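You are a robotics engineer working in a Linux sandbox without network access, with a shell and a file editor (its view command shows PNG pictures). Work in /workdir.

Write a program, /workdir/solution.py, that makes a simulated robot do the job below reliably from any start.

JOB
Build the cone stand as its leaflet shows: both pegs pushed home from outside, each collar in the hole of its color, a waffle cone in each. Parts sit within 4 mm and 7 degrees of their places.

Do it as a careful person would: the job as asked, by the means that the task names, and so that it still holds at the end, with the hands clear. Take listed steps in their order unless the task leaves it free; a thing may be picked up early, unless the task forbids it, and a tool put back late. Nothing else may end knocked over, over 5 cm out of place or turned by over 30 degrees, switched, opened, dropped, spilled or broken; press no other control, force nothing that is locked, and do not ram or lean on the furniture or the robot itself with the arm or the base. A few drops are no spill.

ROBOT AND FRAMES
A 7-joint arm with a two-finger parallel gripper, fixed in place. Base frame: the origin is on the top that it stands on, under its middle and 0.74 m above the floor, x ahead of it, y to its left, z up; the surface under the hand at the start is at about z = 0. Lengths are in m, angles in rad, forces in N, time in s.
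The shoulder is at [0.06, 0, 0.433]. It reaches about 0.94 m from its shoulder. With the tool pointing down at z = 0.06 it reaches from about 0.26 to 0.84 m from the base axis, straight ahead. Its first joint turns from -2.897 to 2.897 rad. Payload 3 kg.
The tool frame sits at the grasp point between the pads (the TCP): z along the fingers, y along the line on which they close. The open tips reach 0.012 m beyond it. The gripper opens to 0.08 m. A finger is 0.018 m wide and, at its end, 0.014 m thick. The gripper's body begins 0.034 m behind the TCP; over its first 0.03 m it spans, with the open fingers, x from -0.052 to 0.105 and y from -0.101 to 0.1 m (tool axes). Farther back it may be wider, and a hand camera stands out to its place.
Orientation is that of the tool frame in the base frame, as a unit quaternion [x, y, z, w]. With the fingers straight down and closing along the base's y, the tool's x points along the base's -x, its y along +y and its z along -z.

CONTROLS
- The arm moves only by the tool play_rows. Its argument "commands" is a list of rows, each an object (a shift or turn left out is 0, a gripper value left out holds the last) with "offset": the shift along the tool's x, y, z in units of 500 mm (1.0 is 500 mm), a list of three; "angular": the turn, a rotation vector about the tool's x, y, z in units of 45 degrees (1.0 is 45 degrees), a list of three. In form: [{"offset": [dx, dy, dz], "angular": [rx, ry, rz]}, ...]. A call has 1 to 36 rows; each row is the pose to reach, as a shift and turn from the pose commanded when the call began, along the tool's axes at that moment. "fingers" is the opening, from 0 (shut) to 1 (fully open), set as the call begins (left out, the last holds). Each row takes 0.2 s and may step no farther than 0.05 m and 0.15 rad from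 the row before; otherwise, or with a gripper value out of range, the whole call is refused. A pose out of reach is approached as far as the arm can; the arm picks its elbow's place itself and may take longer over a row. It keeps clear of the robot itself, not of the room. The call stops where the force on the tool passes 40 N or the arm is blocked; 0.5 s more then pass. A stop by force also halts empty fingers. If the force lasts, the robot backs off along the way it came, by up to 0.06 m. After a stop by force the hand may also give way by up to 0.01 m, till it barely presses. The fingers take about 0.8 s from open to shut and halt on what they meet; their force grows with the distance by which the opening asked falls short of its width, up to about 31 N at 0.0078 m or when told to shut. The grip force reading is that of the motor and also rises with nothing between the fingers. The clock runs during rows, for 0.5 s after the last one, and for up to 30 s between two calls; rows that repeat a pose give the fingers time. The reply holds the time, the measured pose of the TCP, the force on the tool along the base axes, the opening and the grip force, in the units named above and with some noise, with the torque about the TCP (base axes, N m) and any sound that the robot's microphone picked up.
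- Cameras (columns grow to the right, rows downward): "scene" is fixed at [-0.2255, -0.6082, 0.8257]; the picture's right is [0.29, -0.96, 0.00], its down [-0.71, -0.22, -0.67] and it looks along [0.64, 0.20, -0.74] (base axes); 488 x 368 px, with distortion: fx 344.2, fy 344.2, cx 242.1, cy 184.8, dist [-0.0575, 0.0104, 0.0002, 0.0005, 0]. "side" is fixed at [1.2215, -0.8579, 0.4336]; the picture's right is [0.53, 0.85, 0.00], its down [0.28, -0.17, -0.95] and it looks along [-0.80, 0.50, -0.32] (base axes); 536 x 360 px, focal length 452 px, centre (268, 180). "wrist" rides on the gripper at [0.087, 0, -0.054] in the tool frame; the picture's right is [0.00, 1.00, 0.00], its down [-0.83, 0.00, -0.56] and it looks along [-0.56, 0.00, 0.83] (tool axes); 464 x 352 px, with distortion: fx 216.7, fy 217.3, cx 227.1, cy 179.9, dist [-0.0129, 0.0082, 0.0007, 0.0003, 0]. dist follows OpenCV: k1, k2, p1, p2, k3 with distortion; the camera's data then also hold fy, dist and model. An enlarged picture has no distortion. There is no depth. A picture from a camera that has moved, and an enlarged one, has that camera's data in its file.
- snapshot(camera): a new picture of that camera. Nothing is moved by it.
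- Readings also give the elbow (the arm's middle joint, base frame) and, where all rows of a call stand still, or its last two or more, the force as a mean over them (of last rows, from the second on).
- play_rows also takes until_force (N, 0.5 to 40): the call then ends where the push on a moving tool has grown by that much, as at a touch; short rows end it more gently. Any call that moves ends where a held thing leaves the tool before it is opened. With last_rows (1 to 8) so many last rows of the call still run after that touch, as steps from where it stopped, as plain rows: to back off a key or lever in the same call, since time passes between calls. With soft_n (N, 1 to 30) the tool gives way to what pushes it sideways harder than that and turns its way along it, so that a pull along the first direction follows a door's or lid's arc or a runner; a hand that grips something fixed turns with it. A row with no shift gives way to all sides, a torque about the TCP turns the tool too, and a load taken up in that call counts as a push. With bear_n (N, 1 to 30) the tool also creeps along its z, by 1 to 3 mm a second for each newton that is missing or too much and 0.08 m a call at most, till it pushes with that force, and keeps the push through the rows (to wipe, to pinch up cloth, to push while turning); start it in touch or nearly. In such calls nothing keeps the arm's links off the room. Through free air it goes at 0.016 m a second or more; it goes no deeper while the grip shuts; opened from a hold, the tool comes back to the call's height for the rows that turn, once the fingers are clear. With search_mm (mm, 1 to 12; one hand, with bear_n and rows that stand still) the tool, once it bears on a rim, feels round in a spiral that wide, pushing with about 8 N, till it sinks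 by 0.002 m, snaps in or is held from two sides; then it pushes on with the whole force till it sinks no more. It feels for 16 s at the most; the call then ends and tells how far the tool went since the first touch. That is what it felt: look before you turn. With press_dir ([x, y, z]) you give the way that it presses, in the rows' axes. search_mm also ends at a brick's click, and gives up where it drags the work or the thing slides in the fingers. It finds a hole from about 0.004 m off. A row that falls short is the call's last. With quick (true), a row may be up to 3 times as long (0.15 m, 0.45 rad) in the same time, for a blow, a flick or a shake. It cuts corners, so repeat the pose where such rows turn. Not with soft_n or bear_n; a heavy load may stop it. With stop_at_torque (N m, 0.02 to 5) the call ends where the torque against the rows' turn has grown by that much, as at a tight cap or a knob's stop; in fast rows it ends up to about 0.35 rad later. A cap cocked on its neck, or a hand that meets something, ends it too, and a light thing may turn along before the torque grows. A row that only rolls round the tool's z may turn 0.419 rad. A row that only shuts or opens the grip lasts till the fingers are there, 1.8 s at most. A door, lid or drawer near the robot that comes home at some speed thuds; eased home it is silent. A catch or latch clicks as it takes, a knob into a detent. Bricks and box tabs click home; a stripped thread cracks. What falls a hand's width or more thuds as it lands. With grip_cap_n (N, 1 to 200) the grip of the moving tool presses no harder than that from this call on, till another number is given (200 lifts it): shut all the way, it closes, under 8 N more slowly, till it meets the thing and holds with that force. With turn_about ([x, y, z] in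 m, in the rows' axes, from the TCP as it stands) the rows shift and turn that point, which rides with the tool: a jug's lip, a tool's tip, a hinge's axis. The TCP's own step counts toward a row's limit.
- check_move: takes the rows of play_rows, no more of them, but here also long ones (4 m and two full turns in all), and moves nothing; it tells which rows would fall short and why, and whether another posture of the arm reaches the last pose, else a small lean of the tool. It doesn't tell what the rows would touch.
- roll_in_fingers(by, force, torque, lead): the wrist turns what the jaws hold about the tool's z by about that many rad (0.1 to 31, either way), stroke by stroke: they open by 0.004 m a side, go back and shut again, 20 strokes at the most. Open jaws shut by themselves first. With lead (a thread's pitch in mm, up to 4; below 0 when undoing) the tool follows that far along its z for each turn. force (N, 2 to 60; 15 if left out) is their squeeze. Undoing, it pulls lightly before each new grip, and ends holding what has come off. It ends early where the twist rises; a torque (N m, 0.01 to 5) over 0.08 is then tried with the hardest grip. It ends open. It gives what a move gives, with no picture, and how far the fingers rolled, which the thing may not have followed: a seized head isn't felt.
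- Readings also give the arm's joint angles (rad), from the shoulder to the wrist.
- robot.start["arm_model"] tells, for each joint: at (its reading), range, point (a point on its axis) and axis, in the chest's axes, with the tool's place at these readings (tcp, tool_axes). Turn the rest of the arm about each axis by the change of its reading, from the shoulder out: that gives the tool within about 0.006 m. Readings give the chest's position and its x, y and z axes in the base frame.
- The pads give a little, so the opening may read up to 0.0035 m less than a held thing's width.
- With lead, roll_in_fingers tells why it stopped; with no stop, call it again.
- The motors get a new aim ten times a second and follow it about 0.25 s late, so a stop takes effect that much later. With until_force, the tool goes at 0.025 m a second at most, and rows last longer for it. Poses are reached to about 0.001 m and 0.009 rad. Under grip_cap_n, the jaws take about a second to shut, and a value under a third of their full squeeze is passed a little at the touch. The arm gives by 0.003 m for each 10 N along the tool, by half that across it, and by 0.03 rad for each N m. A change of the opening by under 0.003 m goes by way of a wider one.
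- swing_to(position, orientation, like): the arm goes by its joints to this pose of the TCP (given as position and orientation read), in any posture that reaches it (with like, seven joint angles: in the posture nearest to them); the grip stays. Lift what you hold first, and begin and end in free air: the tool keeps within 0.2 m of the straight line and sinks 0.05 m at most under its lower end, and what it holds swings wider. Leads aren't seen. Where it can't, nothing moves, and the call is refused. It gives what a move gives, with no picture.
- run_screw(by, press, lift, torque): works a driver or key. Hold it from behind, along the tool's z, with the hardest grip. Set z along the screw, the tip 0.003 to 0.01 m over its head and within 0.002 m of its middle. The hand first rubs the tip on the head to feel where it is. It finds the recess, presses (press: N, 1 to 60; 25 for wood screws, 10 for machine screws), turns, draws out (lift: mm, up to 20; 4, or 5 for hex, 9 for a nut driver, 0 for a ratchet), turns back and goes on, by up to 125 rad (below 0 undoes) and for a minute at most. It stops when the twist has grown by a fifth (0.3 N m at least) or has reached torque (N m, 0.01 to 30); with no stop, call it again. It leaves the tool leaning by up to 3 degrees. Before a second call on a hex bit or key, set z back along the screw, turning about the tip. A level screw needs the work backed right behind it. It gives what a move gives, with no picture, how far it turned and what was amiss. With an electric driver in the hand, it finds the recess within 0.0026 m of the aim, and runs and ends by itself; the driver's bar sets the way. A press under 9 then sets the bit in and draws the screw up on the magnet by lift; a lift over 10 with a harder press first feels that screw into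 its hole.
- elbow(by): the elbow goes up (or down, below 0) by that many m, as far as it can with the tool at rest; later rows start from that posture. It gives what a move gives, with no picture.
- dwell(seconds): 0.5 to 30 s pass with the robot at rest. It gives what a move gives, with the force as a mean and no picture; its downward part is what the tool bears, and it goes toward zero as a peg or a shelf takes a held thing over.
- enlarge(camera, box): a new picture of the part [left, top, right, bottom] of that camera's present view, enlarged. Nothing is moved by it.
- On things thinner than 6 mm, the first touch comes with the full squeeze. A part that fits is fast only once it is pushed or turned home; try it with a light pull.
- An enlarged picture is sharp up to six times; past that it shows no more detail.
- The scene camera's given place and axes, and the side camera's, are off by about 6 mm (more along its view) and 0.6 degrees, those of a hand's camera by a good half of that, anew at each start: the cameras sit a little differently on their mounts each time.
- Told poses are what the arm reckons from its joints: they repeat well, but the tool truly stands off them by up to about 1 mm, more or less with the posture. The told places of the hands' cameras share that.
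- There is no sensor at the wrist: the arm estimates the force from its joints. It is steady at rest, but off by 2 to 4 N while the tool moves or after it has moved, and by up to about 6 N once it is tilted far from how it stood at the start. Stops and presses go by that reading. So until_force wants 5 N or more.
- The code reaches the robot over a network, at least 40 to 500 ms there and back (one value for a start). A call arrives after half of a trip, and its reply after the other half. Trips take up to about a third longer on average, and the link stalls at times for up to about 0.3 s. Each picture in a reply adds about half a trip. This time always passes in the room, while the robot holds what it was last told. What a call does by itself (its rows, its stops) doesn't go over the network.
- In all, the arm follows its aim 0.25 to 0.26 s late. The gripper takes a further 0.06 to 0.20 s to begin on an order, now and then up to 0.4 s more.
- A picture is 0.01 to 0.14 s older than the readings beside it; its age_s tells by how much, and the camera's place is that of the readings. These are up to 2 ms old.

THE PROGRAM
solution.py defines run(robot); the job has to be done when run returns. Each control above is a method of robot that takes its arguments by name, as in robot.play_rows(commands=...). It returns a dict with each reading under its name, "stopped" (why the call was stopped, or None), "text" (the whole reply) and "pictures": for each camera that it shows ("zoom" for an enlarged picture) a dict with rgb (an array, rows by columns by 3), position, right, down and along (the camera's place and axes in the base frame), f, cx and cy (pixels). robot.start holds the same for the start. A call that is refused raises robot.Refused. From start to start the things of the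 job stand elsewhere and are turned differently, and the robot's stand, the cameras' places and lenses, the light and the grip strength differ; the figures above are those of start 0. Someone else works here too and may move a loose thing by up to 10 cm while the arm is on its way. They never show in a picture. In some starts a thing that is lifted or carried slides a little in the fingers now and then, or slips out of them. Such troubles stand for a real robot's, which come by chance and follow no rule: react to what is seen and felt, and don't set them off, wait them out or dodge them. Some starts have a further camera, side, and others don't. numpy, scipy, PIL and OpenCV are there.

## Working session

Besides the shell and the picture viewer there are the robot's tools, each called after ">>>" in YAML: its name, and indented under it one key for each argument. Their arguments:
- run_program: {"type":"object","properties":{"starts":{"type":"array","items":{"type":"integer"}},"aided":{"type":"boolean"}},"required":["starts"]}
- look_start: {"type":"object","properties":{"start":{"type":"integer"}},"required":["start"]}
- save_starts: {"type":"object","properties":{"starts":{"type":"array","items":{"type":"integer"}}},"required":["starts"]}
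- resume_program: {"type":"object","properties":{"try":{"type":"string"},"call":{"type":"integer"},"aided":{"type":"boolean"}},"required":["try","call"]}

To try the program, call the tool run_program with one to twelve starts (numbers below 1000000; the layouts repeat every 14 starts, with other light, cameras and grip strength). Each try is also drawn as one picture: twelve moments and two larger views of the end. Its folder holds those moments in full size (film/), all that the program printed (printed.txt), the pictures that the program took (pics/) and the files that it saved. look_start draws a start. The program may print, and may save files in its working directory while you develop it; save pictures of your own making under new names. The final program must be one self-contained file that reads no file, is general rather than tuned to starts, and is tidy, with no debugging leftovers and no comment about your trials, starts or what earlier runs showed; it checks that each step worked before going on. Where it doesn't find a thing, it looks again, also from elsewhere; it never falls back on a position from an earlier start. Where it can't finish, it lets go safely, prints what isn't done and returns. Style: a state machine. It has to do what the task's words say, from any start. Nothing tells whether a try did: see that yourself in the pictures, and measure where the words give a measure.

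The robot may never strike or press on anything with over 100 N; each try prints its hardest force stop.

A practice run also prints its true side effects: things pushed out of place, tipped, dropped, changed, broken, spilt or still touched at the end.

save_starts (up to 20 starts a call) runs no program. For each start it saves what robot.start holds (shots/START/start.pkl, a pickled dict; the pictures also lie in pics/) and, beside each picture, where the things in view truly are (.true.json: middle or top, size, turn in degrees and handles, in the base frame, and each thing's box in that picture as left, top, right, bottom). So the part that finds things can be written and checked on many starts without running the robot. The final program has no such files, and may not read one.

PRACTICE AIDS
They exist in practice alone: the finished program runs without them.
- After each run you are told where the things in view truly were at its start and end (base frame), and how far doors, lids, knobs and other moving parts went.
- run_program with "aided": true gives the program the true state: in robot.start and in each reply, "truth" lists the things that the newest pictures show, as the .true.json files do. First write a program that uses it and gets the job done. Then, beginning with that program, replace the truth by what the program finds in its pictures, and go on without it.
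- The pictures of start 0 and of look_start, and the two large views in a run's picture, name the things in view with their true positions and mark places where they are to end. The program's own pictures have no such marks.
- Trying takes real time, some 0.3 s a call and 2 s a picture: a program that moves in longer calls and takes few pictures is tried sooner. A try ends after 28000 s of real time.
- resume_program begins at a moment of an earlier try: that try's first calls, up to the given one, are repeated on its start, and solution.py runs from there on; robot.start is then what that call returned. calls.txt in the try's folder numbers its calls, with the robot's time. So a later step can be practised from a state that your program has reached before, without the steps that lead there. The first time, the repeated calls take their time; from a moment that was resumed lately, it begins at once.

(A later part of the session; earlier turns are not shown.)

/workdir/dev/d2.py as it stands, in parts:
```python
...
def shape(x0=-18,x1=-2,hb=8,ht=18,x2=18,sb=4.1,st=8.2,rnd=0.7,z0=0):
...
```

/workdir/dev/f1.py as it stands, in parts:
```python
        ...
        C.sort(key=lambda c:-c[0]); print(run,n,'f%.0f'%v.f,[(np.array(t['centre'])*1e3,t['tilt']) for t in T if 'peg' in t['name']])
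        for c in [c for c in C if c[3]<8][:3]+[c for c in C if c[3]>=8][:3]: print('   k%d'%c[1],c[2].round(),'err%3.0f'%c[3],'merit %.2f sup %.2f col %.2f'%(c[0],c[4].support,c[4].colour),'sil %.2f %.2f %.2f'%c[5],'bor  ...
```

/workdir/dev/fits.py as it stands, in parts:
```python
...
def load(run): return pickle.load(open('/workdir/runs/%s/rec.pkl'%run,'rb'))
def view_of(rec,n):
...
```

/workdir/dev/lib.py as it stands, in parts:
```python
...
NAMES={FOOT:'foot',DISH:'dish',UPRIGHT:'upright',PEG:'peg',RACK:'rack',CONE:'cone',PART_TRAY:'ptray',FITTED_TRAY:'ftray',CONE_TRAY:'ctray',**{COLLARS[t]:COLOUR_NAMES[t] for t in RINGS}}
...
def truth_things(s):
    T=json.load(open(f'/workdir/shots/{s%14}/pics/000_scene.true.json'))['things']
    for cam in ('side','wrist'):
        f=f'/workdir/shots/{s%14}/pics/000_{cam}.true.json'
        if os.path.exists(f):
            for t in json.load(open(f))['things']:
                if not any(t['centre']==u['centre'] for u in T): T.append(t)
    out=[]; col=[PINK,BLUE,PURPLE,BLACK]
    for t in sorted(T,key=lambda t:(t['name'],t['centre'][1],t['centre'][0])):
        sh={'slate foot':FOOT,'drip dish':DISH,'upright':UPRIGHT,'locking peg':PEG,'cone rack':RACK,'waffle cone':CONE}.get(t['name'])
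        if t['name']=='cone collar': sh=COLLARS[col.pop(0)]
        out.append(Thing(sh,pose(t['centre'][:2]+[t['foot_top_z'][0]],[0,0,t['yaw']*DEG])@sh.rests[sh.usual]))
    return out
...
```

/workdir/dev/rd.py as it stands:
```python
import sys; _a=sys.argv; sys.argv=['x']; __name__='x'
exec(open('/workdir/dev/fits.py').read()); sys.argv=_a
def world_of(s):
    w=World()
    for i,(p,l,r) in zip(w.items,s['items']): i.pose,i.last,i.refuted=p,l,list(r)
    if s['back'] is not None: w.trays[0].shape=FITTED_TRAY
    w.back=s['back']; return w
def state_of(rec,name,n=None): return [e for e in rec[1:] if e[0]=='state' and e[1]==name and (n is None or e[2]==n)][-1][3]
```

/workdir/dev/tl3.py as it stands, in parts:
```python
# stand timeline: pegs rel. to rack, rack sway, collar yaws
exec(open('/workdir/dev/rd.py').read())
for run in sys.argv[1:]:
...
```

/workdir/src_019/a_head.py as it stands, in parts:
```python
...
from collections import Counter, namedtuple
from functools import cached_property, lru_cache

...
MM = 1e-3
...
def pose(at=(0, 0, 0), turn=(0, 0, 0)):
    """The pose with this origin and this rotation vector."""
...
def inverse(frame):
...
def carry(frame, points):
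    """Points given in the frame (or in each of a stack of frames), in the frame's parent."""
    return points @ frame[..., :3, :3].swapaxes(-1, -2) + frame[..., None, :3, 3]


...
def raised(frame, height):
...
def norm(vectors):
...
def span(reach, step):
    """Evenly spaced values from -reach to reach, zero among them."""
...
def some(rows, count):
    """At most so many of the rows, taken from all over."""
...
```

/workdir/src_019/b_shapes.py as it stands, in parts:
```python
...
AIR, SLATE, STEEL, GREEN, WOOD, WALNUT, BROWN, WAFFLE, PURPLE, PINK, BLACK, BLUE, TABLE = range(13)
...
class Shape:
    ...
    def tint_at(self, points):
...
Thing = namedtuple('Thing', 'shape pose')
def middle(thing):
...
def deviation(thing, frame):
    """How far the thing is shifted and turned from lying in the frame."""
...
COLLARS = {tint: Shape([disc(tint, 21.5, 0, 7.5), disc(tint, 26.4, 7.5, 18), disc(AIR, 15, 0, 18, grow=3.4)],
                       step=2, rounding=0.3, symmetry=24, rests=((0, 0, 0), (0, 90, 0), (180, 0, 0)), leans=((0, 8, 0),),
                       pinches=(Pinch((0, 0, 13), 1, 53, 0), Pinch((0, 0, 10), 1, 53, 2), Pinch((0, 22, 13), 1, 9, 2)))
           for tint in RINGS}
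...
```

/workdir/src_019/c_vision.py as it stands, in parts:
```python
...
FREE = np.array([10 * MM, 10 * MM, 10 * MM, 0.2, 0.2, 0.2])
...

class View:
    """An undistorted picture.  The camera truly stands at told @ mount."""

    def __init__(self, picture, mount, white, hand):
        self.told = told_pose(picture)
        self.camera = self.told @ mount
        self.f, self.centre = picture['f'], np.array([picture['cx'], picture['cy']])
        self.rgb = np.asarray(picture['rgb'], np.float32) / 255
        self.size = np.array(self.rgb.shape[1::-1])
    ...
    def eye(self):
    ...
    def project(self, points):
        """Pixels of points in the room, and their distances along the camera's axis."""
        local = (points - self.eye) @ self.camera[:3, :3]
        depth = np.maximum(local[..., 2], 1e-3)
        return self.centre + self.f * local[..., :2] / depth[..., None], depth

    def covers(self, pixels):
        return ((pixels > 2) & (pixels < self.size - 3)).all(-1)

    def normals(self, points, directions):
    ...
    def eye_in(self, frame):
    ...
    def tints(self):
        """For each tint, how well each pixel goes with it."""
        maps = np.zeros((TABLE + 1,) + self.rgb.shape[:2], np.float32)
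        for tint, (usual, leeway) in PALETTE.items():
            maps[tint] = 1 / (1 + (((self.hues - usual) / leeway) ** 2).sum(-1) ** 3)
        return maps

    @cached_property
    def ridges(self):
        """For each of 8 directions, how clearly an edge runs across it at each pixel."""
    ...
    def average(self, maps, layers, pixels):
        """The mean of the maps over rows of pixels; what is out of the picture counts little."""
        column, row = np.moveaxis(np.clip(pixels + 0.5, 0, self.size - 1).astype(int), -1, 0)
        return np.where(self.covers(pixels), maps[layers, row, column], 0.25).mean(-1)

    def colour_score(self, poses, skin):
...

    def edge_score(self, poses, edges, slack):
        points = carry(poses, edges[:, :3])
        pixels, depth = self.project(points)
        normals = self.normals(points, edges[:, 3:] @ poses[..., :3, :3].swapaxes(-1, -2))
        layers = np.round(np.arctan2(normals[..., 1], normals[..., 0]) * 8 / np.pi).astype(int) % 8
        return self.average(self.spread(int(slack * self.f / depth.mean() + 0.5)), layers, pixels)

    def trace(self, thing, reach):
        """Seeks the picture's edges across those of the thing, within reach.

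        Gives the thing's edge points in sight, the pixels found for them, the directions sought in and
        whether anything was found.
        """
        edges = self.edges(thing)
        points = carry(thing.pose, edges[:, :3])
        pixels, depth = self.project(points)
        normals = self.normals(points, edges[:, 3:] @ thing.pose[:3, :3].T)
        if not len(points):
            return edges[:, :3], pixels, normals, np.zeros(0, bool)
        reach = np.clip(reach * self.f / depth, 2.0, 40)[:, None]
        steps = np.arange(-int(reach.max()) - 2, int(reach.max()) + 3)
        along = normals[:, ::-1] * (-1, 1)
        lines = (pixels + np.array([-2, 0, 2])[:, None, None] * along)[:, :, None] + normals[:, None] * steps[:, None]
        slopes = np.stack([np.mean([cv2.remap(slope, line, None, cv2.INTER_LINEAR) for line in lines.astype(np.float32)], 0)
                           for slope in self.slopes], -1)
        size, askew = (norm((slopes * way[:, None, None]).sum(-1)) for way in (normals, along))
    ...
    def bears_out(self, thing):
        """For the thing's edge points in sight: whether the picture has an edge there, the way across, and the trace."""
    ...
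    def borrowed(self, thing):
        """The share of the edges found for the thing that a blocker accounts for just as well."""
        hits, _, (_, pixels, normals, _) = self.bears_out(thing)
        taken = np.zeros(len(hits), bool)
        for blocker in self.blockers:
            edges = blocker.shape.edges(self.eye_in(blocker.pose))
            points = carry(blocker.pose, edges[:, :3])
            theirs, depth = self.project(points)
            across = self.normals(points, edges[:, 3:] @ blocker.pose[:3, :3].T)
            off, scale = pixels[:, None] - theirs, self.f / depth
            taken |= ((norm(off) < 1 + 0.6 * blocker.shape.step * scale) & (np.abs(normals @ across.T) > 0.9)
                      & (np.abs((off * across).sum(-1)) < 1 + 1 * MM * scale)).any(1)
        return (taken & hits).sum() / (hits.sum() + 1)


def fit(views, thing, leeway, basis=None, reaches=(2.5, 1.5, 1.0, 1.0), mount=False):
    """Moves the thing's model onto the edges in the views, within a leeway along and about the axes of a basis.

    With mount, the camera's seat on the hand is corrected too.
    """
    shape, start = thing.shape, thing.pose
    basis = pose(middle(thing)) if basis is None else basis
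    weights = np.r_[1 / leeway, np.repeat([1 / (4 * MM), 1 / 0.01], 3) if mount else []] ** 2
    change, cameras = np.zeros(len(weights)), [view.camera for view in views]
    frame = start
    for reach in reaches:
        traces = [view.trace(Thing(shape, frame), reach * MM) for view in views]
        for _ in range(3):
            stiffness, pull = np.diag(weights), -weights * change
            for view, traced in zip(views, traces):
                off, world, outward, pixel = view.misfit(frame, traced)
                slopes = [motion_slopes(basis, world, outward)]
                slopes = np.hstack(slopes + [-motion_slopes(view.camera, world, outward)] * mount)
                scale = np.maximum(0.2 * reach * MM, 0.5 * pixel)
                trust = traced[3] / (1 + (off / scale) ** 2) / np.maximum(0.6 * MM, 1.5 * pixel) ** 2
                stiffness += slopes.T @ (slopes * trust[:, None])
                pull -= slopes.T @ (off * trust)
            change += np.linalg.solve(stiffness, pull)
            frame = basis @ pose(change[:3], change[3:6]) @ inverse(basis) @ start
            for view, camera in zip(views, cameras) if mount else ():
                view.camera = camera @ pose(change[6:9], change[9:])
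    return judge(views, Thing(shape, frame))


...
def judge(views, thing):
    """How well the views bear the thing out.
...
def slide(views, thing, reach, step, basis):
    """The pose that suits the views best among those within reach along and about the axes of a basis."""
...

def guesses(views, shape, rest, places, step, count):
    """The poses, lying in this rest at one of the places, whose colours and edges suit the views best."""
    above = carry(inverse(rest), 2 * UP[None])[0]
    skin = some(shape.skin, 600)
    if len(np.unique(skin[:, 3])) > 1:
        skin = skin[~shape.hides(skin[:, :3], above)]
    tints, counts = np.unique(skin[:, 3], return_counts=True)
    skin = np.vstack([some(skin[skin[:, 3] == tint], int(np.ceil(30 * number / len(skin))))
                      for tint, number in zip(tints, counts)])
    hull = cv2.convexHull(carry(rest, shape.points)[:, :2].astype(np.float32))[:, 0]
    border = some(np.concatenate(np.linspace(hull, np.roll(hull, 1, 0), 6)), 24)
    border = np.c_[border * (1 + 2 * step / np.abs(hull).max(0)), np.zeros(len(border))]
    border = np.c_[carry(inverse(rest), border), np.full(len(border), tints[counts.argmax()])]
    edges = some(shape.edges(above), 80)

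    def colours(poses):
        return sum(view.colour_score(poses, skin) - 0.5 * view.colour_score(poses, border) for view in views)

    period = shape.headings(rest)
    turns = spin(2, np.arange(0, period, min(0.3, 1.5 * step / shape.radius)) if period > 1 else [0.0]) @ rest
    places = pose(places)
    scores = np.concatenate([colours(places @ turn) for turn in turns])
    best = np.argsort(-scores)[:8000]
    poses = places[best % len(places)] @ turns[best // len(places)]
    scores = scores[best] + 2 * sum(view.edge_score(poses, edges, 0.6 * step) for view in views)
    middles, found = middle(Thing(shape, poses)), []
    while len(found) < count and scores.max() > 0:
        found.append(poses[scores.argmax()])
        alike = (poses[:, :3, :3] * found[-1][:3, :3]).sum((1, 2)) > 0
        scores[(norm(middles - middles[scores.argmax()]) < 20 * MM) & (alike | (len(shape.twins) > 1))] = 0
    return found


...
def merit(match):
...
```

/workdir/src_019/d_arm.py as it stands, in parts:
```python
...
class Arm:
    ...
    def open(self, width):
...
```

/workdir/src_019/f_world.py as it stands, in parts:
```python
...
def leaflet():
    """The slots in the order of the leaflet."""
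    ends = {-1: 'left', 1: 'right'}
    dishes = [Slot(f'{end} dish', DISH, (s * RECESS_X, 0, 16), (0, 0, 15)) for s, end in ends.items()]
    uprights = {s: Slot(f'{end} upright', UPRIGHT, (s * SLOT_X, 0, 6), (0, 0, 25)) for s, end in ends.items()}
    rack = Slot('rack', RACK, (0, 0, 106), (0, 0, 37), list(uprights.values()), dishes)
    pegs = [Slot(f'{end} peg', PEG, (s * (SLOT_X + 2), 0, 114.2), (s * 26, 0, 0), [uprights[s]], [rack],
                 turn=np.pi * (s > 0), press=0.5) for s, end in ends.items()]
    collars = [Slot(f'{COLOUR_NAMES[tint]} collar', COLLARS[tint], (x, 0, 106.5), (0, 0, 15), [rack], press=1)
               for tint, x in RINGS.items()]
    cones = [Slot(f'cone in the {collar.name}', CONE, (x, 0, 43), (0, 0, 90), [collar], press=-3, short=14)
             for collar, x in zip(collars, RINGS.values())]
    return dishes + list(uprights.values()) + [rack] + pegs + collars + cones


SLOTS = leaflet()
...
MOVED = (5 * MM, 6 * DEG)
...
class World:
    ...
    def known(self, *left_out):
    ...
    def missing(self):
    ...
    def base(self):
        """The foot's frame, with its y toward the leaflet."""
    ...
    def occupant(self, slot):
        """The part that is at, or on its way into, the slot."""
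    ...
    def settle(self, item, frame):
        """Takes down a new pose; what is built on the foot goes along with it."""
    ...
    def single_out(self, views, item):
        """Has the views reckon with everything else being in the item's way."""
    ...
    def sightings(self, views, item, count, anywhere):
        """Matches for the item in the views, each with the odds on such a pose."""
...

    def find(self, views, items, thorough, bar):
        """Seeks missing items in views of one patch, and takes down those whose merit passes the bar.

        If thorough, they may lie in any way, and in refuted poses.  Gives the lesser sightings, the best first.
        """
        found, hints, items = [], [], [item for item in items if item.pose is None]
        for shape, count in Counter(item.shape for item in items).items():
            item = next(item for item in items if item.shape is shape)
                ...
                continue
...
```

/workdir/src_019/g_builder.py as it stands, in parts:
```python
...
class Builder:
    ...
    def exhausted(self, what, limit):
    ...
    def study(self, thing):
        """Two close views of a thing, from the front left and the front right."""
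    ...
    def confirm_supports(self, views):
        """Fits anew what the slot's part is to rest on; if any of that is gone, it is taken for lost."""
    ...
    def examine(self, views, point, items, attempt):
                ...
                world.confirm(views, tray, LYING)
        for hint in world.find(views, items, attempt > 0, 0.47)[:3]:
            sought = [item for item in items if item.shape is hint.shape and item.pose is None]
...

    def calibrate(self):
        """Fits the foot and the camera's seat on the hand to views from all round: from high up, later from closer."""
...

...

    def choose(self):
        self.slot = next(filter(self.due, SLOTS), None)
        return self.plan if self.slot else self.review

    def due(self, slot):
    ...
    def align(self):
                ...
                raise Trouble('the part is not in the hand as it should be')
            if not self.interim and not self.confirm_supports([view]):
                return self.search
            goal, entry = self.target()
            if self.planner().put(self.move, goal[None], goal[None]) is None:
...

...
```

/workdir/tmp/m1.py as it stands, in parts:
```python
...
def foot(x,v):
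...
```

```bash
cd /workdir; awk '/TROUBLE the arm was stopped/{p=1} p' runs/019_start25/dev.txt | grep -v "pic \|ray \|elbow" | cut -c1-150 | head -62; grep -B5 -A8 "TROUBLE the part for the cone" runs/019_start25/dev.txt | cut -c1-150
```

```text
!! TROUBLE the arm was stopped (stopped in row 14: the held thing left the tool; the commanded pose is now the measured one)
== recover #78 cpu104 right dish
   #79 t266 4  [  -5.7 -407.3   64.8] F [-0.8  0.6 -2. ] w0.0 q357 -0.0 0.3 0.0 -1.6  
   #80 t269 10  [  -5.8 -407.   219.4] F [-0.9  0.3 -0.4] w0.0 q357 -0.2 0.0 0.4 -1.4  
== search #80 cpu104 right dish
   #81 t273 11 finge=1.00 [ -56.1 -378.   284.8] F [-0.8  0.5 -0.3] w80.1 q357 -0.3 -0.0 0.6 -2.1  
     TRUTH drip dish [  34. -379.   21.] yaw 34.0 tilt 0
   #83 t276 12 finge=1.00 [   2.3 -428.4  285.5] F [-1.   0.7 -1.4] w80.1 q357 -0.4 -0.0 0.7 -3.1  
     hint dish [ 346.8 -360.    14.2] ERR [ -7.4 -23.4 -13.3] yaw -20.4 tilt 9.1/0
     missing ['dish']
   #85 t303 14 finge=1.00 [ 322.4 -387.   187.6] F [-0.6 -0.5  0. ] w80.1 q357 -0.0 0.3 0.5 -2.1  
   #87 t307 14 finge=1.00 [ 371.3 -387.8  188.1] F [-1.3 -0.4 -1.5] w80.1 q357 0.1 -0.1 0.6 -3.1  
     hint dish [ 357.8 -322.9   11.1] ERR [  3.6  13.7 -16.5] yaw -6.0 tilt 4.2/0
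     missing ['dish']
== search #88 cpu140 right dish
   #89 t325 22 finge=1.00 [-129.4 -350.9  315.2] F [-1.6 -0.4 -0.6] w80.1 q357 -0.5 -0.2 0.7 -2.0  
   #91 t327 2  [-129.5 -350.1  314.1] F [-1.3  0.5 -1.1] w80.1 q357 -0.5 -0.2 0.7 -2.0  
   #93 t331 14 finge=1.00 [ -58.2 -435.3  315.5] F [-1.2  0.3 -1.9] w80.1 q357 -0.6 -0.1 0.8 -3.2  
     hint dish [ 306.2 -301.5   22.7] ERR [-48.   35.1  -4.9] yaw -3.3 tilt 86.6/0
     hint dish [ 375.6 -324.6   16.3] ERR [ 21.3  11.9 -11.2] yaw -1.2 tilt 177.8/0
     missing ['dish']
   #95 t364 16 finge=1.00 [ 282.1 -328.8  196. ] F [-0.8  0.  -1. ] w80.1 q357 -0.2 0.4 0.4 -2.2  
   #97 t367 14 finge=1.00 [ 330.2 -329.3  196.2] F [-0.8 -1.6  0.4] w80.1 q357 -0.1 0.0 0.6 -3.2  
     hint dish [ 278.4 -333.8   11.4] ERR [-75.8   2.8 -16.2] yaw 89.1 tilt 0.0/0
     missing ['dish']
   #99 t385 6 finge=1.00 [ 399.8 -352.2  190. ] F [-1.1  1.4 -0.6] w80.1 q357 -0.0 0.0 0.6 -3.1  
   #101 t390 15 finge=1.00 [ 350.6 -352.4  190. ] F [ 0.   1.5 -1.5] w80.1 q357 -0.1 0.4 0.5 -2.1  
     hint dish [ 357.2 -330.4   11.5] ERR [  3.    6.2 -16.1] yaw 0.5 tilt 180.0/0
     missing ['dish']
== search #102 cpu201 right dish
   #103 t410 16 finge=1.00 [ 186.8 -352.6  325.4] F [-0.9  0.1 -0.2] w80.1 q357 -0.5 -0.4 1.0 -0.6  
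   #106 t415 17 finge=1.00 [ 162.2 -434.9  314.6] F [-2.5 -0.5 -1.4] w80.1 q357 -1.0 -0.2 0.8 -2.6  
     found dish [  35.3 -378.9   21.5] sup 0.82 col 0.80 seen 0.68 ERR [ 1.   1.7 -0.1] yaw -0.4 tilt 0.0/0
     missing []
== search #108 cpu230 right dish
== choose #108 cpu230 right dish
== plan #108 cpu230 right dish
   plan dish  w3 [ -10.2 -409.    33.7] tilt 0 cam 124 [ 532.4 -332.5   39.9] tilt -0 cam -89
== inspect #108 cpu230 right dish
   #109 t452 24 finge=0.21 [ -10.  -407.9  176.2] F [ 0.2  0.2 -1. ] w16.5 q357 -1.1 1.0 0.6 -1.5  
     dish True sup 0.69 col 0.47 seen 0.73 d [-0.  -0.9  0.1] 0.4 ERR [ 1.   0.8 -0.1] yaw -0.1 tilt 0.0/0
     upright None sup 0.00 col 0.00 seen 0.00 d [0. 0. 0.] 0.0 ERR [-0.6  0.7 -0.3] yaw -0.2 tilt 0.0/0
     upright None sup 0.00 col 0.00 seen 0.00 d [0. 0. 0.] 0.0 ERR [-0.8  1.1 -0.5] yaw 0.2 tilt 0.0/0
     rack True sup 0.85 col 0.57 seen 0.55 d [0.3 0.  0.1] 0.1 ERR [1.1 1.6 0.7] yaw -0.2 tilt 0.1/0
     peg True sup 0.63 col 0.59 seen 0.74 d [ 0.3  0.3 -0. ] 0.0 ERR [ 1.7  0.4 -0.1] yaw -1.0 tilt 0.0/0
     peg True sup 0.60 col 0.65 seen 0.67 d [ 0.4  0.1 -0. ] 0.0 ERR [-0.5  0.6 -0.1] yaw 0.6 tilt 0.0/0
== pick #111 cpu232 right dish
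   #112 t460 19 until=10 [ -11.  -409.    92.5] F [-0.9 -0.1 -1.4] w16.5 q357 -0.4 1.0 0.2 -1.5  
     dish True sup 0.79 col 0.46 seen 0.70 d [ 0.1 -0.1  0.3] 0.2 ERR [1.1 0.7 0.2] yaw 0.1 tilt 0.1/0
     upright None sup 0.00 col 0.00 seen 0.00 d [0. 0. 0.] 0.0 ERR [-0.6  0.7 -0.3] yaw -0.2 tilt 0.0/0
     upright None sup 0.00 col 0.00 seen 0.00 d [0. 0. 0.] 0.0 ERR [-0.8  1.1 -0.5] yaw 0.2 tilt 0.0/0
     rack True sup 0.84 col 0.46 seen 0.31 d [-0.  -0.4 -0. ] 0.1 ERR [1.1 1.2 0.7] yaw -0.1 tilt 0.1/0
     peg None sup 0.63 col 0.59 seen 0.74 d [0. 0. 0.] 0.0 ERR [ 1.7  0.4 -0.1] yaw -1.0 tilt 0.0/0
     peg True sup 0.66 col 0.48 seen 0.41 d [-0.5 -0.3 -0. ] 0.1 ERR [-0.9  0.3 -0.1] yaw 0.7 tilt 0.0/0
     dish True sup 0.79 col 0.52 seen 0.74 d [ 0.6  0.2 -0. ] 0.2 ERR [1.7 0.9 0.2] yaw -0.1 tilt 0.1/0
   #115 t467 14 until=10 [  -9.7 -409.1   33.3] F [ 0.4 -0.7 -0.7] w16.5 q357 -0.2 1.2 0.1 -1.7  
   #116 t469 6 finge=0.00 grip_=200 [  -9.8 -409.2   33.4] F [ 0.5 -1.2 -1.8] w2.4 q357 -0.2 1.2 0.1 -1.7  
== lift #116 cpu235 right dish
   #117 t471 6 until=10 [  -9.3 -409.4   55.5] F [ 1.1 -0.7 -3.2] w2.4 q357 -0.2 1.1 0.2 -1.6  
== carry #117 cpu235 right dish
   #118 t477 25  [ 532.7 -332.    91.3] F [ 0.2 -0.5 -2.6] w2.4 q357 -0.1 0.1 0.4 -2.3  
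   #119 t478 2  [ 532.1 -330.5   93.3] F [-0.8  0.1 -2.4] w2.4 q357 -0.1 0.1 0.4 -2.3  
   #420 t1255 6 finge=0.00 grip_=6 [   9.1 -361.    39.8] F [ 0.5 -1.  -2.2] w49.5 q357 -0.4 1.4 1.0 0.0  
== lift #420 cpu391 cone in the pink collar
   #421 t1257 6 until=10 [   8.8 -361.    61.3] F [-0.6 -0.1 -1. ] w37.2 q357 -0.4 1.3 1.0 0.1 STOP stopped in row 6: the held thing left the tool; th
   #422 t1258 6 until=6 [   8.3 -361.2   61.7] F [-0.8  0.   2.4] w35.1 q357 -0.4 1.3 1.0 0.1 STOP stopped in row 2: the force on the tool changed by 
   #423 t1261 4 finge=0.79 [   8.2 -361.1   62.3] F [-0.5  0.5 -2.2] w62.7 q357 -0.4 1.3 1.0 0.1  
!! TROUBLE the part for the cone in the pink collar did not come along
== recover #423 cpu391 cone in the pink collar
   #424 t1263 4  [   8.2 -361.2   62.3] F [-0.2  0.6 -2.3] w62.7 q357 -0.4 1.3 1.0 0.1  
   #425 t1265 10  [   8.9 -360.3  218.3] F [-0.1  1.1 -3.7] w62.7 q357 -0.6 0.9 1.0 0.4  
== search #425 cpu391 cone in the pink collar
   #426 t1272 26 finge=1.00 [  75.2 -367.2  293.9] F [ 0.9 -1.1 -2.1] w79.8 q357 -0.3 -0.4 0.8 -0.8  
   pic 137 #427 f259
   #428 t1276 17 finge=1.00 [  47.4 -434.8  284.6] F [-0.1 -1.  -0.5] w79.8 q357 -0.7 -0.1 0.7 -2.9  
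   pic 138 #429 f236
```

```bash
cd /workdir; cat dev/lib.py | head -40; awk '/TROUBLE the arm was stopped/{p=1} p' runs/019_start25/dev.txt | grep "pic " | head -12 | tr '\n' ' '; cat > dev/f3.py <<'EOF'
# f3.py RUN pic,pic [thorough]: list the sightings of the missing items
exec(open('/workdir/dev/rd.py').read())
TN={'slate foot':'foot','drip dish':'dish','upright':'upright','locking peg':'peg','cone rack':'rack','waffle cone':'cone','cone collar':'collar'}
rec=load(sys.argv[1]); V=[view_of(rec,int(n)) for n in sys.argv[2].split(',')]; views=[v[0] for v in V]; s=V[0][1]; T=(V[0][2] or [])+(V[1][2] or [])
w=world_of(s)
for item in w.missing():
    n='collar' if item.shape in COLLARS.values() else NAMES[item.shape]
    print(NAMES[item.shape],'truth',{(tuple(np.round(np.array(t['centre'])*1e3).astype(int).tolist()),t['yaw'],t['tilt']) for t in T if TN.get(t['name'])==n})
    t0=time.time(); L=list(w.sightings(views,item,1,True)); print('%.1f s'%(time.time()-t0))
    L.sort(key=lambda e:-e[1]**2*e[0].evidence*np.sqrt(e[0].colour))
    for m,o in L[:7]:
        th=Thing(item.shape,m.pose)
        print('  ',(middle(th)-s['drift'])*1e3,'tilt %.0f yaw %.0f'%(np.degrees(np.arccos(np.clip(m.pose[2,2],-1,1))),np.degrees(np.arctan2(m.pose[1,0],m.pose[0,0]))),'odds',o,'sup %.2f col %.2f seen %.2f ev %.2f'%m[1:],'merits',['%.2f'%merit(judge([v],th)) for v in views],'bor %.2f'%np.mean([v.borrowed(th) for v in views]))
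    t0=time.time(); H=w.find(views,[item],False,0.47); print(' found',None if item.pose is None else ((middle(item)-s['drift'])*1e3,round(np.degrees(np.arccos(np.clip(item.pose[2,2],-1,1))))),'hints',[middle(h)*1e3 for h in H[:3]],'%.1f s'%(time.time()-t0))
EOF
python3 dev/f3.py 019_start12 28,29
```

```text
import pickle,glob,time,sys,os,json
sys.path.insert(0,'/workdir/dev')
from mont import mont
for _f in sorted(glob.glob('/workdir/src/*.py')): exec(compile(open(_f).read(),_f,'exec'))
np.set_printoptions(suppress=True,linewidth=200,precision=2)
NAMES={FOOT:'foot',DISH:'dish',UPRIGHT:'upright',PEG:'peg',RACK:'rack',CONE:'cone',PART_TRAY:'ptray',FITTED_TRAY:'ftray',CONE_TRAY:'ctray',**{COLLARS[t]:COLOUR_NAMES[t] for t in RINGS}}
def L8(s): return pickle.load(open(f'/workdir/runs/008_start{s}/log.pkl','rb'))
def truth_things(s):
    T=json.load(open(f'/workdir/shots/{s%14}/pics/000_scene.true.json'))['things']
    for cam in ('side','wrist'):
        f=f'/workdir/shots/{s%14}/pics/000_{cam}.true.json'
        if os.path.exists(f):
            for t in json.load(open(f))['things']:
                if not any(t['centre']==u['centre'] for u in T): T.append(t)
    out=[]; col=[PINK,BLUE,PURPLE,BLACK]
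    for t in sorted(T,key=lambda t:(t['name'],t['centre'][1],t['centre'][0])):
        sh={'slate foot':FOOT,'drip dish':DISH,'upright':UPRIGHT,'locking peg':PEG,'cone rack':RACK,'waffle cone':CONE}.get(t['name'])
        if t['name']=='cone collar': sh=COLLARS[col.pop(0)]
        out.append(Thing(sh,pose(t['centre'][:2]+[t['foot_top_z'][0]],[0,0,t['yaw']*DEG])@sh.rests[sh.usual]))
    return out
def draw(view,things,scale=1,label=None,gain=1):
    im=cv2.resize((np.clip(view.rgb[...,::-1]*gain,0,1)*255).astype(np.uint8),None,fx=scale,fy=scale,interpolation=cv2.INTER_CUBIC)
    for th in things:
        tr=view.trace(th,1.0*MM); off,w,_,px=view.misfit(th.pose,tr); ok=tr[3]&(np.abs(off)<np.maximum(0.6*MM,1.2*px))
        for u,o in zip((view.project(w)[0]+0.5)*scale-0.5,ok):
            cv2.circle(im,(int(u[0]*16),int(u[1]*16)),11,(0,255,255) if o else (255,0,255),-1,cv2.LINE_AA,4)
    if label: cv2.putText(im,str(label),(3,14),0,0.5,(0,255,255),1)
    return im
NOMINAL=from_axes([0.087,0,-0.054],[0,1,0],[-0.8265,0,-0.563],[-0.563,0,0.8265])
   pic 28 #82 f250    pic 29 #84 f236    pic 30 #86 f450    pic 31 #88 f380    pic 32 #92 f228    pic 33 #94 f237    pic 34 #96 f415    pic 35 #98 f413    pic 36 #100 f394    pic 37 #102 f390    pic 38 #105 f261    pic 39 #108 f237 dish truth {((390, -323, 27), 172.0, 0), ((122, -362, 21), -6.0, 0)}
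23.7 s
   [ 386.22 -326.8    29.11] tilt 0 yaw -8 odds 1.1 sup 0.89 col 0.90 seen 0.60 ev 1.29 merits ['0.86', '0.82'] bor 0.89
   [ 362.39 -332.63   49.39] tilt 5 yaw 171 odds 1 sup 0.73 col 0.91 seen 0.73 ev 1.12 merits ['0.66', '0.72'] bor 0.85
   [ 386.72 -326.14   29.1 ] tilt 180 yaw -8 odds 1 sup 0.94 col 0.91 seen 0.26 ev 0.62 merits ['0.89', '0.87'] bor 0.99
   [ 122.67 -361.66   21.04] tilt 180 yaw 174 odds 1 sup 0.79 col 0.42 seen 0.37 ev 0.66 merits ['0.48', '0.53'] bor 0.04
   [ 367.58 -310.45   45.79] tilt 90 yaw -9 odds 1 sup 0.41 col 0.85 seen 0.64 ev 0.32 merits ['0.39', '0.36'] bor 0.53
   [ 325.18 -311.65   -9.52] tilt 9 yaw 79 odds 1 sup 0.62 col 0.65 seen 0.18 ev 0.21 merits ['0.51', '0.23'] bor 0.67
   [ 401.88 -327.21   11.  ] tilt 180 yaw -8 odds 1 sup 0.76 col 0.89 seen 0.07 ev 0.18 merits ['0.36', '0.37'] bor 0.95
 found (array([ 122.67, -361.66,   21.04]), 180) hints [] 25.3 s
```

```bash
cd /workdir; python3 - <<'EOF'
import re
def sub(f,a,b):
    s=open('src/'+f).read(); assert s.count(a)==1,(f,a,s.count(a)); open('src/'+f,'w').write(s.replace(a,b))
sub('a_head.py','from functools import','from copy import copy\nfrom functools import')
sub('c_vision.py','''        return maps

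    def spread''','''        return np.array(maps)

    def spread''')
sub('c_vision.py','''    def edge_score(self, poses, edges, slack):
        points = carry(poses, edges[:, :3])
        pixels, depth = self.project(points)
        normals = self.normals(points, edges[:, 3:] @ poses[..., :3, :3].swapaxes(-1, -2))
        layers = np.round(np.arctan2(normals[..., 1], normals[..., 0]) * 8 / np.pi).astype(int) % 8
        return self.average(self.spread(int(slack * self.f / depth.mean() + 0.5)), layers, pixels)
''','''    def edge_score(self, poses, edges, slack):
        points = carry(poses, edges[:, :3])
        pixels, depth = self.project(points)
        normals = self.normals(points, edges[:, 3:] @ poses[..., :3, :3].swapaxes(-1, -2))
        return self.average(self.spread(int(slack * self.f / depth.mean() + 0.5)), ridge_layers(normals), pixels)

    def claimed(self):
        """For each direction of the ridges, the pixels at which the blockers have edges."""
        marks = np.zeros(self.ridges.shape, np.uint8)
        for blocker in self.blockers:
            edges = blocker.shape.edges(self.eye_in(blocker.pose))
            along = edges[:, 3:] @ blocker.pose[:3, :3].T
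            points = carry(blocker.pose, edges[:, :3]) + span(0.4, 0.2)[:, None, None] * blocker.shape.step * along
            pixels, layers = self.project(points)[0], ridge_layers(self.normals(points, along))
            inside = self.covers(pixels)
            column, row = (pixels[inside] + 0.5).astype(int).T
            marks[(layers[inside] + np.array([[-1], [0], [1]])) % 8, row, column] = 1
        return np.array([cv2.dilate(layer, np.ones((3, 3), np.uint8), iterations=1 + (self.f > 300)) for layer in marks])

    def unexplained(self):
        """The view without the ridges that the blockers account for."""
        view = copy(self)
        view.ridges, view.spreads = self.ridges * (1 - np.float32(0.8) * self.claimed()), {}
        return view
''')
s=open('src/c_vision.py').read()
a=s.index('        hits, _, (_, pixels, normals, _) = self.bears_out(thing)'); b=s.index('def fit(')
s=s[:a]+'''        hits, _, (_, pixels, normals, _) = self.bears_out(thing)
        return self.average(self.claimed(), ridge_layers(normals[hits]), pixels[hits]) if hits.any() else 0


'''+s[b:]
open('src/c_vision.py','w').write(s)
sub('c_vision.py','''class View:''','''def ridge_layers(normals):
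    """Which of 8 directions in a picture each normal is nearest to."""
    return np.round(np.arctan2(normals[..., 1], normals[..., 0]) * 8 / np.pi).astype(int) % 8


class View:''')
sub('c_vision.py','''    def colours(poses):
        return sum(view.colour_score(poses, skin) - 0.5 * view.colour_score(poses, border) for view in views)
''','''    views = [view.unexplained() for view in views]

    def rate(poses, count):
        return sum(view.colour_score(poses, skin) - 0.5 * view.colour_score(poses, border)
                   + 2 * view.edge_score(poses, some(edges, count), 0.6 * step) for view in views)
''')
sub('c_vision.py','''    edges = some(shape.edges(above), 80)

''','''    edges = shape.edges(above)
''')
sub('c_vision.py','''    scores = np.concatenate([colours(places @ turn) for turn in turns])
    best = np.argsort(-scores)[:8000]
''','''    best = np.argsort(-np.concatenate([rate(places @ turn, 20) for turn in turns]))[:4000]
''')
sub('c_vision.py','''    scores = scores[best] + 2 * sum(view.edge_score(poses, edges, 0.6 * step) for view in views)
    middles, found = middle(Thing(shape, poses)), []
''','''    scores, middles, found = rate(poses, 100), middle(Thing(shape, poses)), []
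''')
sub('c_vision.py','''def guesses(''','''def askew(views, thing, reach, rise):
    """Fits a thing that lies within reach of where it is thought to lie, but may be tilted, or off by rise in height."""
    tilt = 22.5 * MM / thing.shape.radius
    thing = slide(views, thing, (reach, reach, rise, tilt, tilt, 0), 4.5 * MM, pose(middle(thing)))
    thing = slide(views, thing, (3 * MM, 3 * MM, 3 * MM, tilt / 5, tilt / 5, 0), 1.5 * MM, pose(middle(thing)))
    return fit(views, thing, FREE)


def guesses(''')
EOF
python3 dev/f3.py 019_start12 28,29;  python3 dev/f3.py 019_start25 28,29
cat > dev/f4.py <<'EOF'
exec(open('/workdir/dev/rd.py').read())
def show(tag,m,shape,s): print('  ',tag,(middle(Thing(shape,m.pose))-s['drift'])*1e3,'tilt %.0f'%np.degrees(np.arccos(np.clip(m.pose[2,2],-1,1))),'sup %.2f col %.2f seen %.2f ev %.2f'%m[1:],'merit %.2f'%merit(m))
for run,pics,idx in (('019_start24',(121,122),(9,10)),('019_start24',(133,134),(9,10)),('019_start13',(163,164),(14,))):
    rec=load(run); V=[view_of(rec,n) for n in pics]; views=[v[0] for v in V]; s=V[0][1]; w=world_of(s)
    for k in idx:
        sl=SLOTS[k]; item=w.occupant(sl) or [i for i in w.missing() if i.shape is sl.shape][0]
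        w.single_out(views,item); th=Thing(sl.shape,w.base()@sl.place); t0=time.time()
        m=askew(views,Thing(th.shape,raised(th.pose,4.5*MM)),22.5*MM,9*MM); show('%s %s %s %.0fs'%(run,pics,sl.name,time.time()-t0),m,sl.shape,s)
EOF
python3 dev/f4.py
```

```text
dish truth {((390, -323, 27), 172.0, 0), ((122, -362, 21), -6.0, 0)}
41.8 s
   [ 385.9  -326.96   29.4 ] tilt 0 yaw 172 odds 1.1 sup 0.89 col 0.90 seen 0.60 ev 1.29 merits ['0.85', '0.82'] bor 0.90
   [ 121.12 -362.59   20.95] tilt 0 yaw 173 odds 1.1 sup 0.74 col 0.48 seen 0.68 ev 1.09 merits ['0.42', '0.61'] bor 0.02
   [ 386.17 -326.29   29.41] tilt 180 yaw 172 odds 1 sup 0.92 col 0.92 seen 0.26 ev 0.61 merits ['0.88', '0.86'] bor 1.00
   [ 122.67 -361.66   21.04] tilt 180 yaw 174 odds 1 sup 0.79 col 0.42 seen 0.37 ev 0.66 merits ['0.48', '0.53'] bor 0.03
   [ 372.78 -343.99   27.19] tilt 90 yaw -8 odds 1 sup 0.46 col 0.94 seen 0.37 ev 0.28 merits ['0.54', '0.39'] bor 0.82
   [ 413.14 -309.6     9.67] tilt 9 yaw 153 odds 1 sup 0.66 col 0.98 seen 0.20 ev 0.27 merits ['0.52', '0.63'] bor 0.23
   [ 325.18 -311.65   -9.52] tilt 9 yaw 79 odds 1 sup 0.62 col 0.65 seen 0.18 ev 0.21 merits ['0.51', '0.23'] bor 0.70
 found (array([ 121.12, -362.59,   20.95]), 0) hints [] 38.6 s
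dish truth {((354, -335, 27), 2.0, 0), ((34, -379, 21), 34.0, 0)}
37.8 s
   [  35.72 -377.19   18.33] tilt 1 yaw 34 odds 1 sup 0.80 col 0.49 seen 0.64 ev 1.17 merits ['0.53', '0.57'] bor 0.00
   [ 274.26 -331.74   16.61] tilt 0 yaw 91 odds 1.1 sup 0.59 col 0.74 seen 0.55 ev 0.56 merits ['0.50', '0.50'] bor 0.91
   [  34.54 -376.11   18.97] tilt 171 yaw 34 odds 1 sup 0.81 col 0.42 seen 0.33 ev 0.62 merits ['0.49', '0.54'] bor 0.00
   [ 274.95 -343.33   16.62] tilt 180 yaw 91 odds 1 sup 0.56 col 0.87 seen 0.35 ev 0.32 merits ['0.54', '0.50'] bor 0.87
   [ 346.56 -358.41   13.67] tilt 9 yaw -18 odds 1 sup 0.49 col 0.74 seen 0.42 ev 0.27 merits ['0.34', '0.50'] bor 0.38
   [ 306.2  -301.87   27.06] tilt 75 yaw 180 odds 1 sup 0.52 col 0.88 seen 0.27 ev 0.20 merits ['0.65', '0.31'] bor 0.65
   [ 264.74 -377.68   55.21] tilt 92 yaw 49 odds 1 sup 0.40 col 0.87 seen 0.54 ev 0.15 merits ['0.66', '0.16'] bor 0.83
 found (array([  35.72, -377.19,   18.33]), 1) hints [] 33.3 s
   019_start24 (121, 122) black collar 5s [ 421.38 -335.96  123.45] tilt 33 sup 0.68 col 0.78 seen 0.41 ev 0.36 merit 0.60
   019_start24 (121, 122) blue collar 3s [ 499.79 -350.05  119.87] tilt 15 sup 0.72 col 0.27 seen 0.33 ev 0.32 merit 0.37
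   019_start24 (133, 134) black collar 2s [ 445.59 -332.59  127.86] tilt 49 sup 0.33 col 0.00 seen 0.28 ev 0.00 merit 0.02
   019_start24 (133, 134) blue collar 3s [ 499.   -350.5   123.28] tilt 18 sup 0.69 col 0.51 seen 0.28 ev 0.26 merit 0.49
   019_start13 (163, 164) cone in the blue collar 6s [ 542.78 -339.49  107.04] tilt 15 sup 0.75 col 0.47 seen 0.81 ev 0.64 merit 0.52
```

```bash
cd /workdir; cat > dev/pf.py <<'EOF'
exec(open('/workdir/dev/rd.py').read())
import cProfile,pstats
rec=load('019_start25'); V=[view_of(rec,n) for n in (28,29)]; views=[v[0] for v in V]; w=world_of(V[0][1])
item=w.missing()[0]; p=cProfile.Profile(); p.enable(); w.find(views,[item],False,0.47); p.disable()
pstats.Stats(p).sort_stats('cumtime').print_stats(22)
EOF
python3 dev/pf.py | cut -c1-150 | tail -28; python3 -c "import numpy; print(numpy.__version__)"; nproc
```

```text
   Ordered by: cumulative time
   List reduced from 325 to 22 due to restriction <22>

   ncalls  tottime  percall  cumtime  percall filename:lineno(function)
        1    0.000    0.000   46.739   46.739 /workdir/src/f_world.py:210(find)
       17    0.000    0.000   46.576    2.740 /workdir/src/f_world.py:194(sightings)
        4    0.007    0.002   43.851   10.963 /workdir/src/c_vision.py:333(discover)
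        4    0.103    0.026   40.229   10.057 /workdir/src/c_vision.py:300(guesses)
      130    0.002    0.000   39.424    0.303 /workdir/src/c_vision.py:316(rate)
      130    0.004    0.000   39.423    0.303 {built-in method builtins.sum}
      390    0.312    0.001   39.419    0.101 /workdir/src/c_vision.py:317(<genexpr>)
      650    0.290    0.000   21.174    0.033 /workdir/src/c_vision.py:133(colour_score)
      324    0.838    0.003   18.923    0.058 /workdir/src/c_vision.py:136(edge_score)
     4914   15.313    0.003   15.323    0.003 /workdir/src/c_vision.py:63(project)
      976    4.866    0.005   13.922    0.014 /workdir/src/c_vision.py:128(average)
      882    1.263    0.001    8.737    0.010 /workdir/src/c_vision.py:72(normals)
   119142    5.807    0.000    5.807    0.000 {method 'reduce' of 'numpy.ufunc' objects}
    24977    5.556    0.000    5.574    0.000 /workdir/src/a_head.py:56(carry)
     1736    1.954    0.001    5.458    0.003 /workdir/src/c_vision.py:69(covers)
       32    0.047    0.001    3.865    0.121 /workdir/src/c_vision.py:209(fit)
       16    0.000    0.000    3.570    0.223 /workdir/src/c_vision.py:286(locate)
     1744    0.010    0.000    3.510    0.002 {method 'all' of 'numpy.ndarray' objects}
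      452    0.007    0.000    3.129    0.007 /workdir/src/c_vision.py:87(edges)
      388    0.111    0.000    3.102    0.008 /workdir/src/c_vision.py:161(trace)
      582    0.121    0.000    3.091    0.005 /workdir/src/c_vision.py:80(in_sight)


2.3.5
2
```

```bash
cd /workdir; cat > dev/ed.py <<'EOF'
def sub(f,a,b):
    s=open('/workdir/src/'+f).read(); assert s.count(a)==1,(f,a,s.count(a)); open('/workdir/src/'+f,'w').write(s.replace(a,b))
def cut(f,a,b,new):
    s=open('/workdir/src/'+f).read(); assert s.count(a)==1,(f,a,s.count(a)); i=s.index(a); j=s.index(b,i); open('/workdir/src/'+f,'w').write(s[:i]+new+s[j:])
EOF
python3 - <<'EOF'
exec(open('/workdir/dev/ed.py').read())
sub('c_vision.py','''        local = (points - self.eye) @ self.camera[:3, :3]
        depth = np.maximum(local[..., 2], 1e-3)
        return self.centre + self.f * local[..., :2] / depth[..., None], depth
''','''        axes = self.camera[:3, :3].T
        local = axes @ points.reshape(-1, 3).T - axes @ self.eye[:, None]
        depth = np.maximum(local[2], 1e-3)
        pixels = (local[:2] * (self.f / depth) + self.centre[:, None]).reshape(2, *points.shape[:-1])
        return np.moveaxis(pixels, 0, -1), depth.reshape(points.shape[:-1])
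''')
sub('c_vision.py','''        return ((pixels > 2) & (pixels < self.size - 3)).all(-1)
''','''        column, row = np.moveaxis(pixels, -1, 0)
        return (column > 2) & (column < self.size[0] - 3) & (row > 2) & (row < self.size[1] - 3)
''')
sub('c_vision.py','''        column, row = np.moveaxis(np.clip(pixels + 0.5, 0, self.size - 1).astype(int), -1, 0)
        return np.where(self.covers(pixels), maps[layers, row, column], 0.25).mean(-1)
''','''        column, row = np.moveaxis((pixels + 0.5).astype(int), -1, 0)
        found = maps.take((layers * self.size[1] + row) * self.size[0] + column, mode='clip')
        return np.where(self.covers(pixels), found, 0.25).mean(-1)
''')
sub('a_head.py','''    return points @ frame[..., :3, :3].swapaxes(-1, -2) + frame[..., None, :3, 3]
''','''    return np.c_[points, np.ones(len(points))] @ frame[..., :3, :].swapaxes(-1, -2)
''')
EOF
python3 dev/pf.py | cut -c1-150 | tail -25 | head -14; grep -n "carry(" src/*.py | wc -l
```

```text
   ncalls  tottime  percall  cumtime  percall filename:lineno(function)
        1    0.000    0.000   27.252   27.252 /workdir/src/f_world.py:210(find)
       17    0.001    0.000   27.059    1.592 /workdir/src/f_world.py:194(sightings)
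        4    0.008    0.002   23.199    5.800 /workdir/src/c_vision.py:337(discover)
        4    0.104    0.026   19.237    4.809 /workdir/src/c_vision.py:304(guesses)
      130    0.001    0.000   18.331    0.141 /workdir/src/c_vision.py:320(rate)
      130    0.004    0.000   18.330    0.141 {built-in method builtins.sum}
      390    0.027    0.000   18.327    0.047 /workdir/src/c_vision.py:321(<genexpr>)
      324    0.835    0.003    9.944    0.031 /workdir/src/c_vision.py:140(edge_score)
      650    0.347    0.001    8.889    0.014 /workdir/src/c_vision.py:137(colour_score)
     4914    6.464    0.001    6.655    0.001 /workdir/src/c_vision.py:63(project)
       32    0.063    0.002    5.438    0.170 /workdir/src/c_vision.py:213(fit)
      882    1.080    0.001    4.655    0.005 /workdir/src/c_vision.py:75(normals)
      582    0.159    0.000    4.515    0.008 /workdir/src/c_vision.py:83(in_sight)
38
```

```bash
cd /workdir; python3 - <<'EOF'
exec(open('/workdir/dev/ed.py').read())
cut('c_vision.py','def askew(','def guesses(','''def askew(views, thing):
    """Fits a thing that lies near where it is thought to lie, but may be tilted, higher or lower."""
    for shift, rise, step in np.array([(22.5, 18, 4.5), (4.5, 3, 1.5)]) * MM:
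        tilt = shift / thing.shape.radius
        thing = slide(views, thing, (shift, shift, rise, tilt, tilt, 0), step, pose(middle(thing)))
    return fit(views, thing, FREE)


''')
s=open('src/f_world.py').read(); i=s.index('    def find(self')
s=s[:i]+'''    def collides(self, thing):
        """Whether a good part of the thing would be inside the table or inside what is known."""
        points = carry(raised(thing.pose, 2 * MM), thing.shape.points)
        inside = points[:, 2] < -4 * MM
        for item in self.known():
            inside |= item.shape.tint_at(carry(inverse(item.pose), points)) != AIR
        return inside.mean() > 0.15

    def find(self, views, items, thorough, bar, hint=None):
        """Seeks missing items in views of one patch, and takes down those whose merit passes the bar.

        If thorough, they may lie in any way, and in refuted poses.  Near a hint they may also lie askew.
        Gives the sightings that are worth a closer look, the best first.
        """
        found, hints, items = [], [], [item for item in items if item.pose is None]
        for shape, count in Counter(item.shape for item in items).items():
            item = next(item for item in items if item.shape is shape)
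            matches = list(self.sightings(views, item, count, item.last is not None or thorough))
            matches += [(askew(views, hint), 0.95)] if hint else []
            found += [(odds ** 2 * match.evidence * np.sqrt(match.colour), odds, Thing(shape, match.pose))
                      for match, odds in matches if merit(match) > 0.2]
        for _, odds, thing in sorted(found, key=lambda entry: -entry[0]):
            item = next((item for item in items if item.shape is thing.shape and item.pose is None), None)
            if not item or any(norm(middle(thing) - middle(other)) < 30 * MM for other in hints
                               if other.shape is thing.shape):
                continue
            refuted = any(np.less(deviation(thing, wrong), MOVED).all() for wrong in item.refuted[:-1])
            self.single_out(views, item)
            if refuted and not thorough or self.collides(thing) or np.mean([v.borrowed(thing) for v in views]) > 0.5:
                continue
            merits = [odds * merit(judge([view], thing)) for view in views]
            if min(merits) > 0.75 * bar and np.mean(merits) > bar:
                self.settle(item, thing.pose)
            elif max(merits) > 0.6 * bar:
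                hints.append(thing)
        return hints
'''
open('src/f_world.py','w').write(s)
cut('g_builder.py','        for hint in world.find(views, items, attempt > 0, 0.47)[:3]:','    def calibrate','''        hints = [Thing(item.shape, item.last) for item in items if item.last is not None]
        hints = [hint for hint in hints if norm((middle(hint) - point)[:2]) < 0.1]
        for hint in hints + world.find(views, items, attempt > 0, 0.47)[:3]:
            sought = [item for item in items if item.shape is hint.shape and item.pose is None]
            if sought and not self.exhausted((attempt, len(sought[0].refuted), *np.round(middle(hint) / 0.03)), 1):
                world.find(self.study(hint), sought, attempt > 0, 0.45 - 0.05 * attempt, hint)

''')
sub('f_world.py','(0, 0, 90), [collar], press=-3, short=14)','(0, 0, 90), [rack, collar],\n                  press=-12, short=22)')
sub('g_builder.py','''    def choose(self):
''','''    def choose(self):
        if self.world.missing():
            return self.search
''')
sub('g_builder.py','''            if not self.interim and not self.confirm_supports([view]):
                return self.search
            goal''','''            if not self.interim and (not self.confirm_supports([view]) or any(map(self.due, self.slot.supports))):
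                return self.search if self.world.foot.pose is None else self.set_aside
            goal''')
EOF
grep -n "confirm_supports" -A9 src/g_builder.py | sed -n 1,12p; grep -n "def find2" -A3 dev/hook.py; timeout 570 python3 dev/f2.py 019_start12 019_start25
```

```text
156:    def confirm_supports(self, views):
157-        """Fits anew what the slot's part is to rest on; if any of that is gone, it is taken for lost."""
158-        world = self.world
159-        for item in filter(None, map(world.occupant, self.slot.supports)) if self.slot.supports else [world.foot]:
160-            if world.confirm(views, item, STEADY if item is world.foot else SEATED) is False:
161-                self.lose(item)
162-                return False
163-        return True
164-
165-    # ---- finding everything
--
354:            if not self.interim and (not self.confirm_supports([view]) or any(map(self.due, self.slot.supports))):
81:    def find2(views,items,*a):
82-        H=find(views,items,*a); view=views[-1]
83-        for h in H[:3]:
84-            if any(i.pose is None and i.shape is h.shape for i in items): log('     hint',NAMES[h.shape],middle(h)*1e3,_truth(B,h))
9_start12 [6, 7] 13s ptray:MISS ctra:0.71/0  
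9_start12 [8, 9] 7s ptra:0.51/0  
9_start12 [14, 15] 6s purp:0.79/0 pink:0.68/1 blac:0.73/0 blue:0.81/1 cone:0.83/1 cone:0.76/1 cone:0.73/0 cone:0.78/1  
9_start12 [16, 17] 16s dish:0.64/2 dish:MISS upri:0.55/2 upri:0.60/1 rack:0.54/1 peg:0.49/1 peg:0.53/1  
9_start12 [28, 29] 20s dish:0.52/1  
9_start12 [40, 41] 20s dish:0.49/16  
9_start12 [45, 46] 17s dish:MISS HINTS dish:[0.44 0.48]/14 dish:[0.33 0.39]/262
9_start12 [47, 48] 19s dish:0.52/17  
9_start12 [56, 57] 19s dish:0.51/16  
9_start12 [65, 66] 20s dish:0.58/11  
9_start25 [6, 7] 11s ptray:MISS ctra:0.69/0  
9_start25 [8, 9] 4s ptray:MISS HINTS ptray:[0.26 0.48]/999
9_start25 [14, 15] 4s purp:0.78/1 pink:0.70/1 blac:0.69/1 blue:0.78/1 cone:0.82/1 cone:0.74/1 cone:0.72/1 cone:0.80/1  
9_start25 [16, 17] 14s dish:0.67/1 dish:0.66/3 upri:0.55/2 upri:0.58/1 rack:0.64/2 peg:0.58/2 peg:0.45/1  
9_start25 [38, 39] 17s dish:0.73/2  
9_start25 [78, 79] 31s peg:0.55/1  
9_start25 [137, 138] 7s cone:0.70/1  
```

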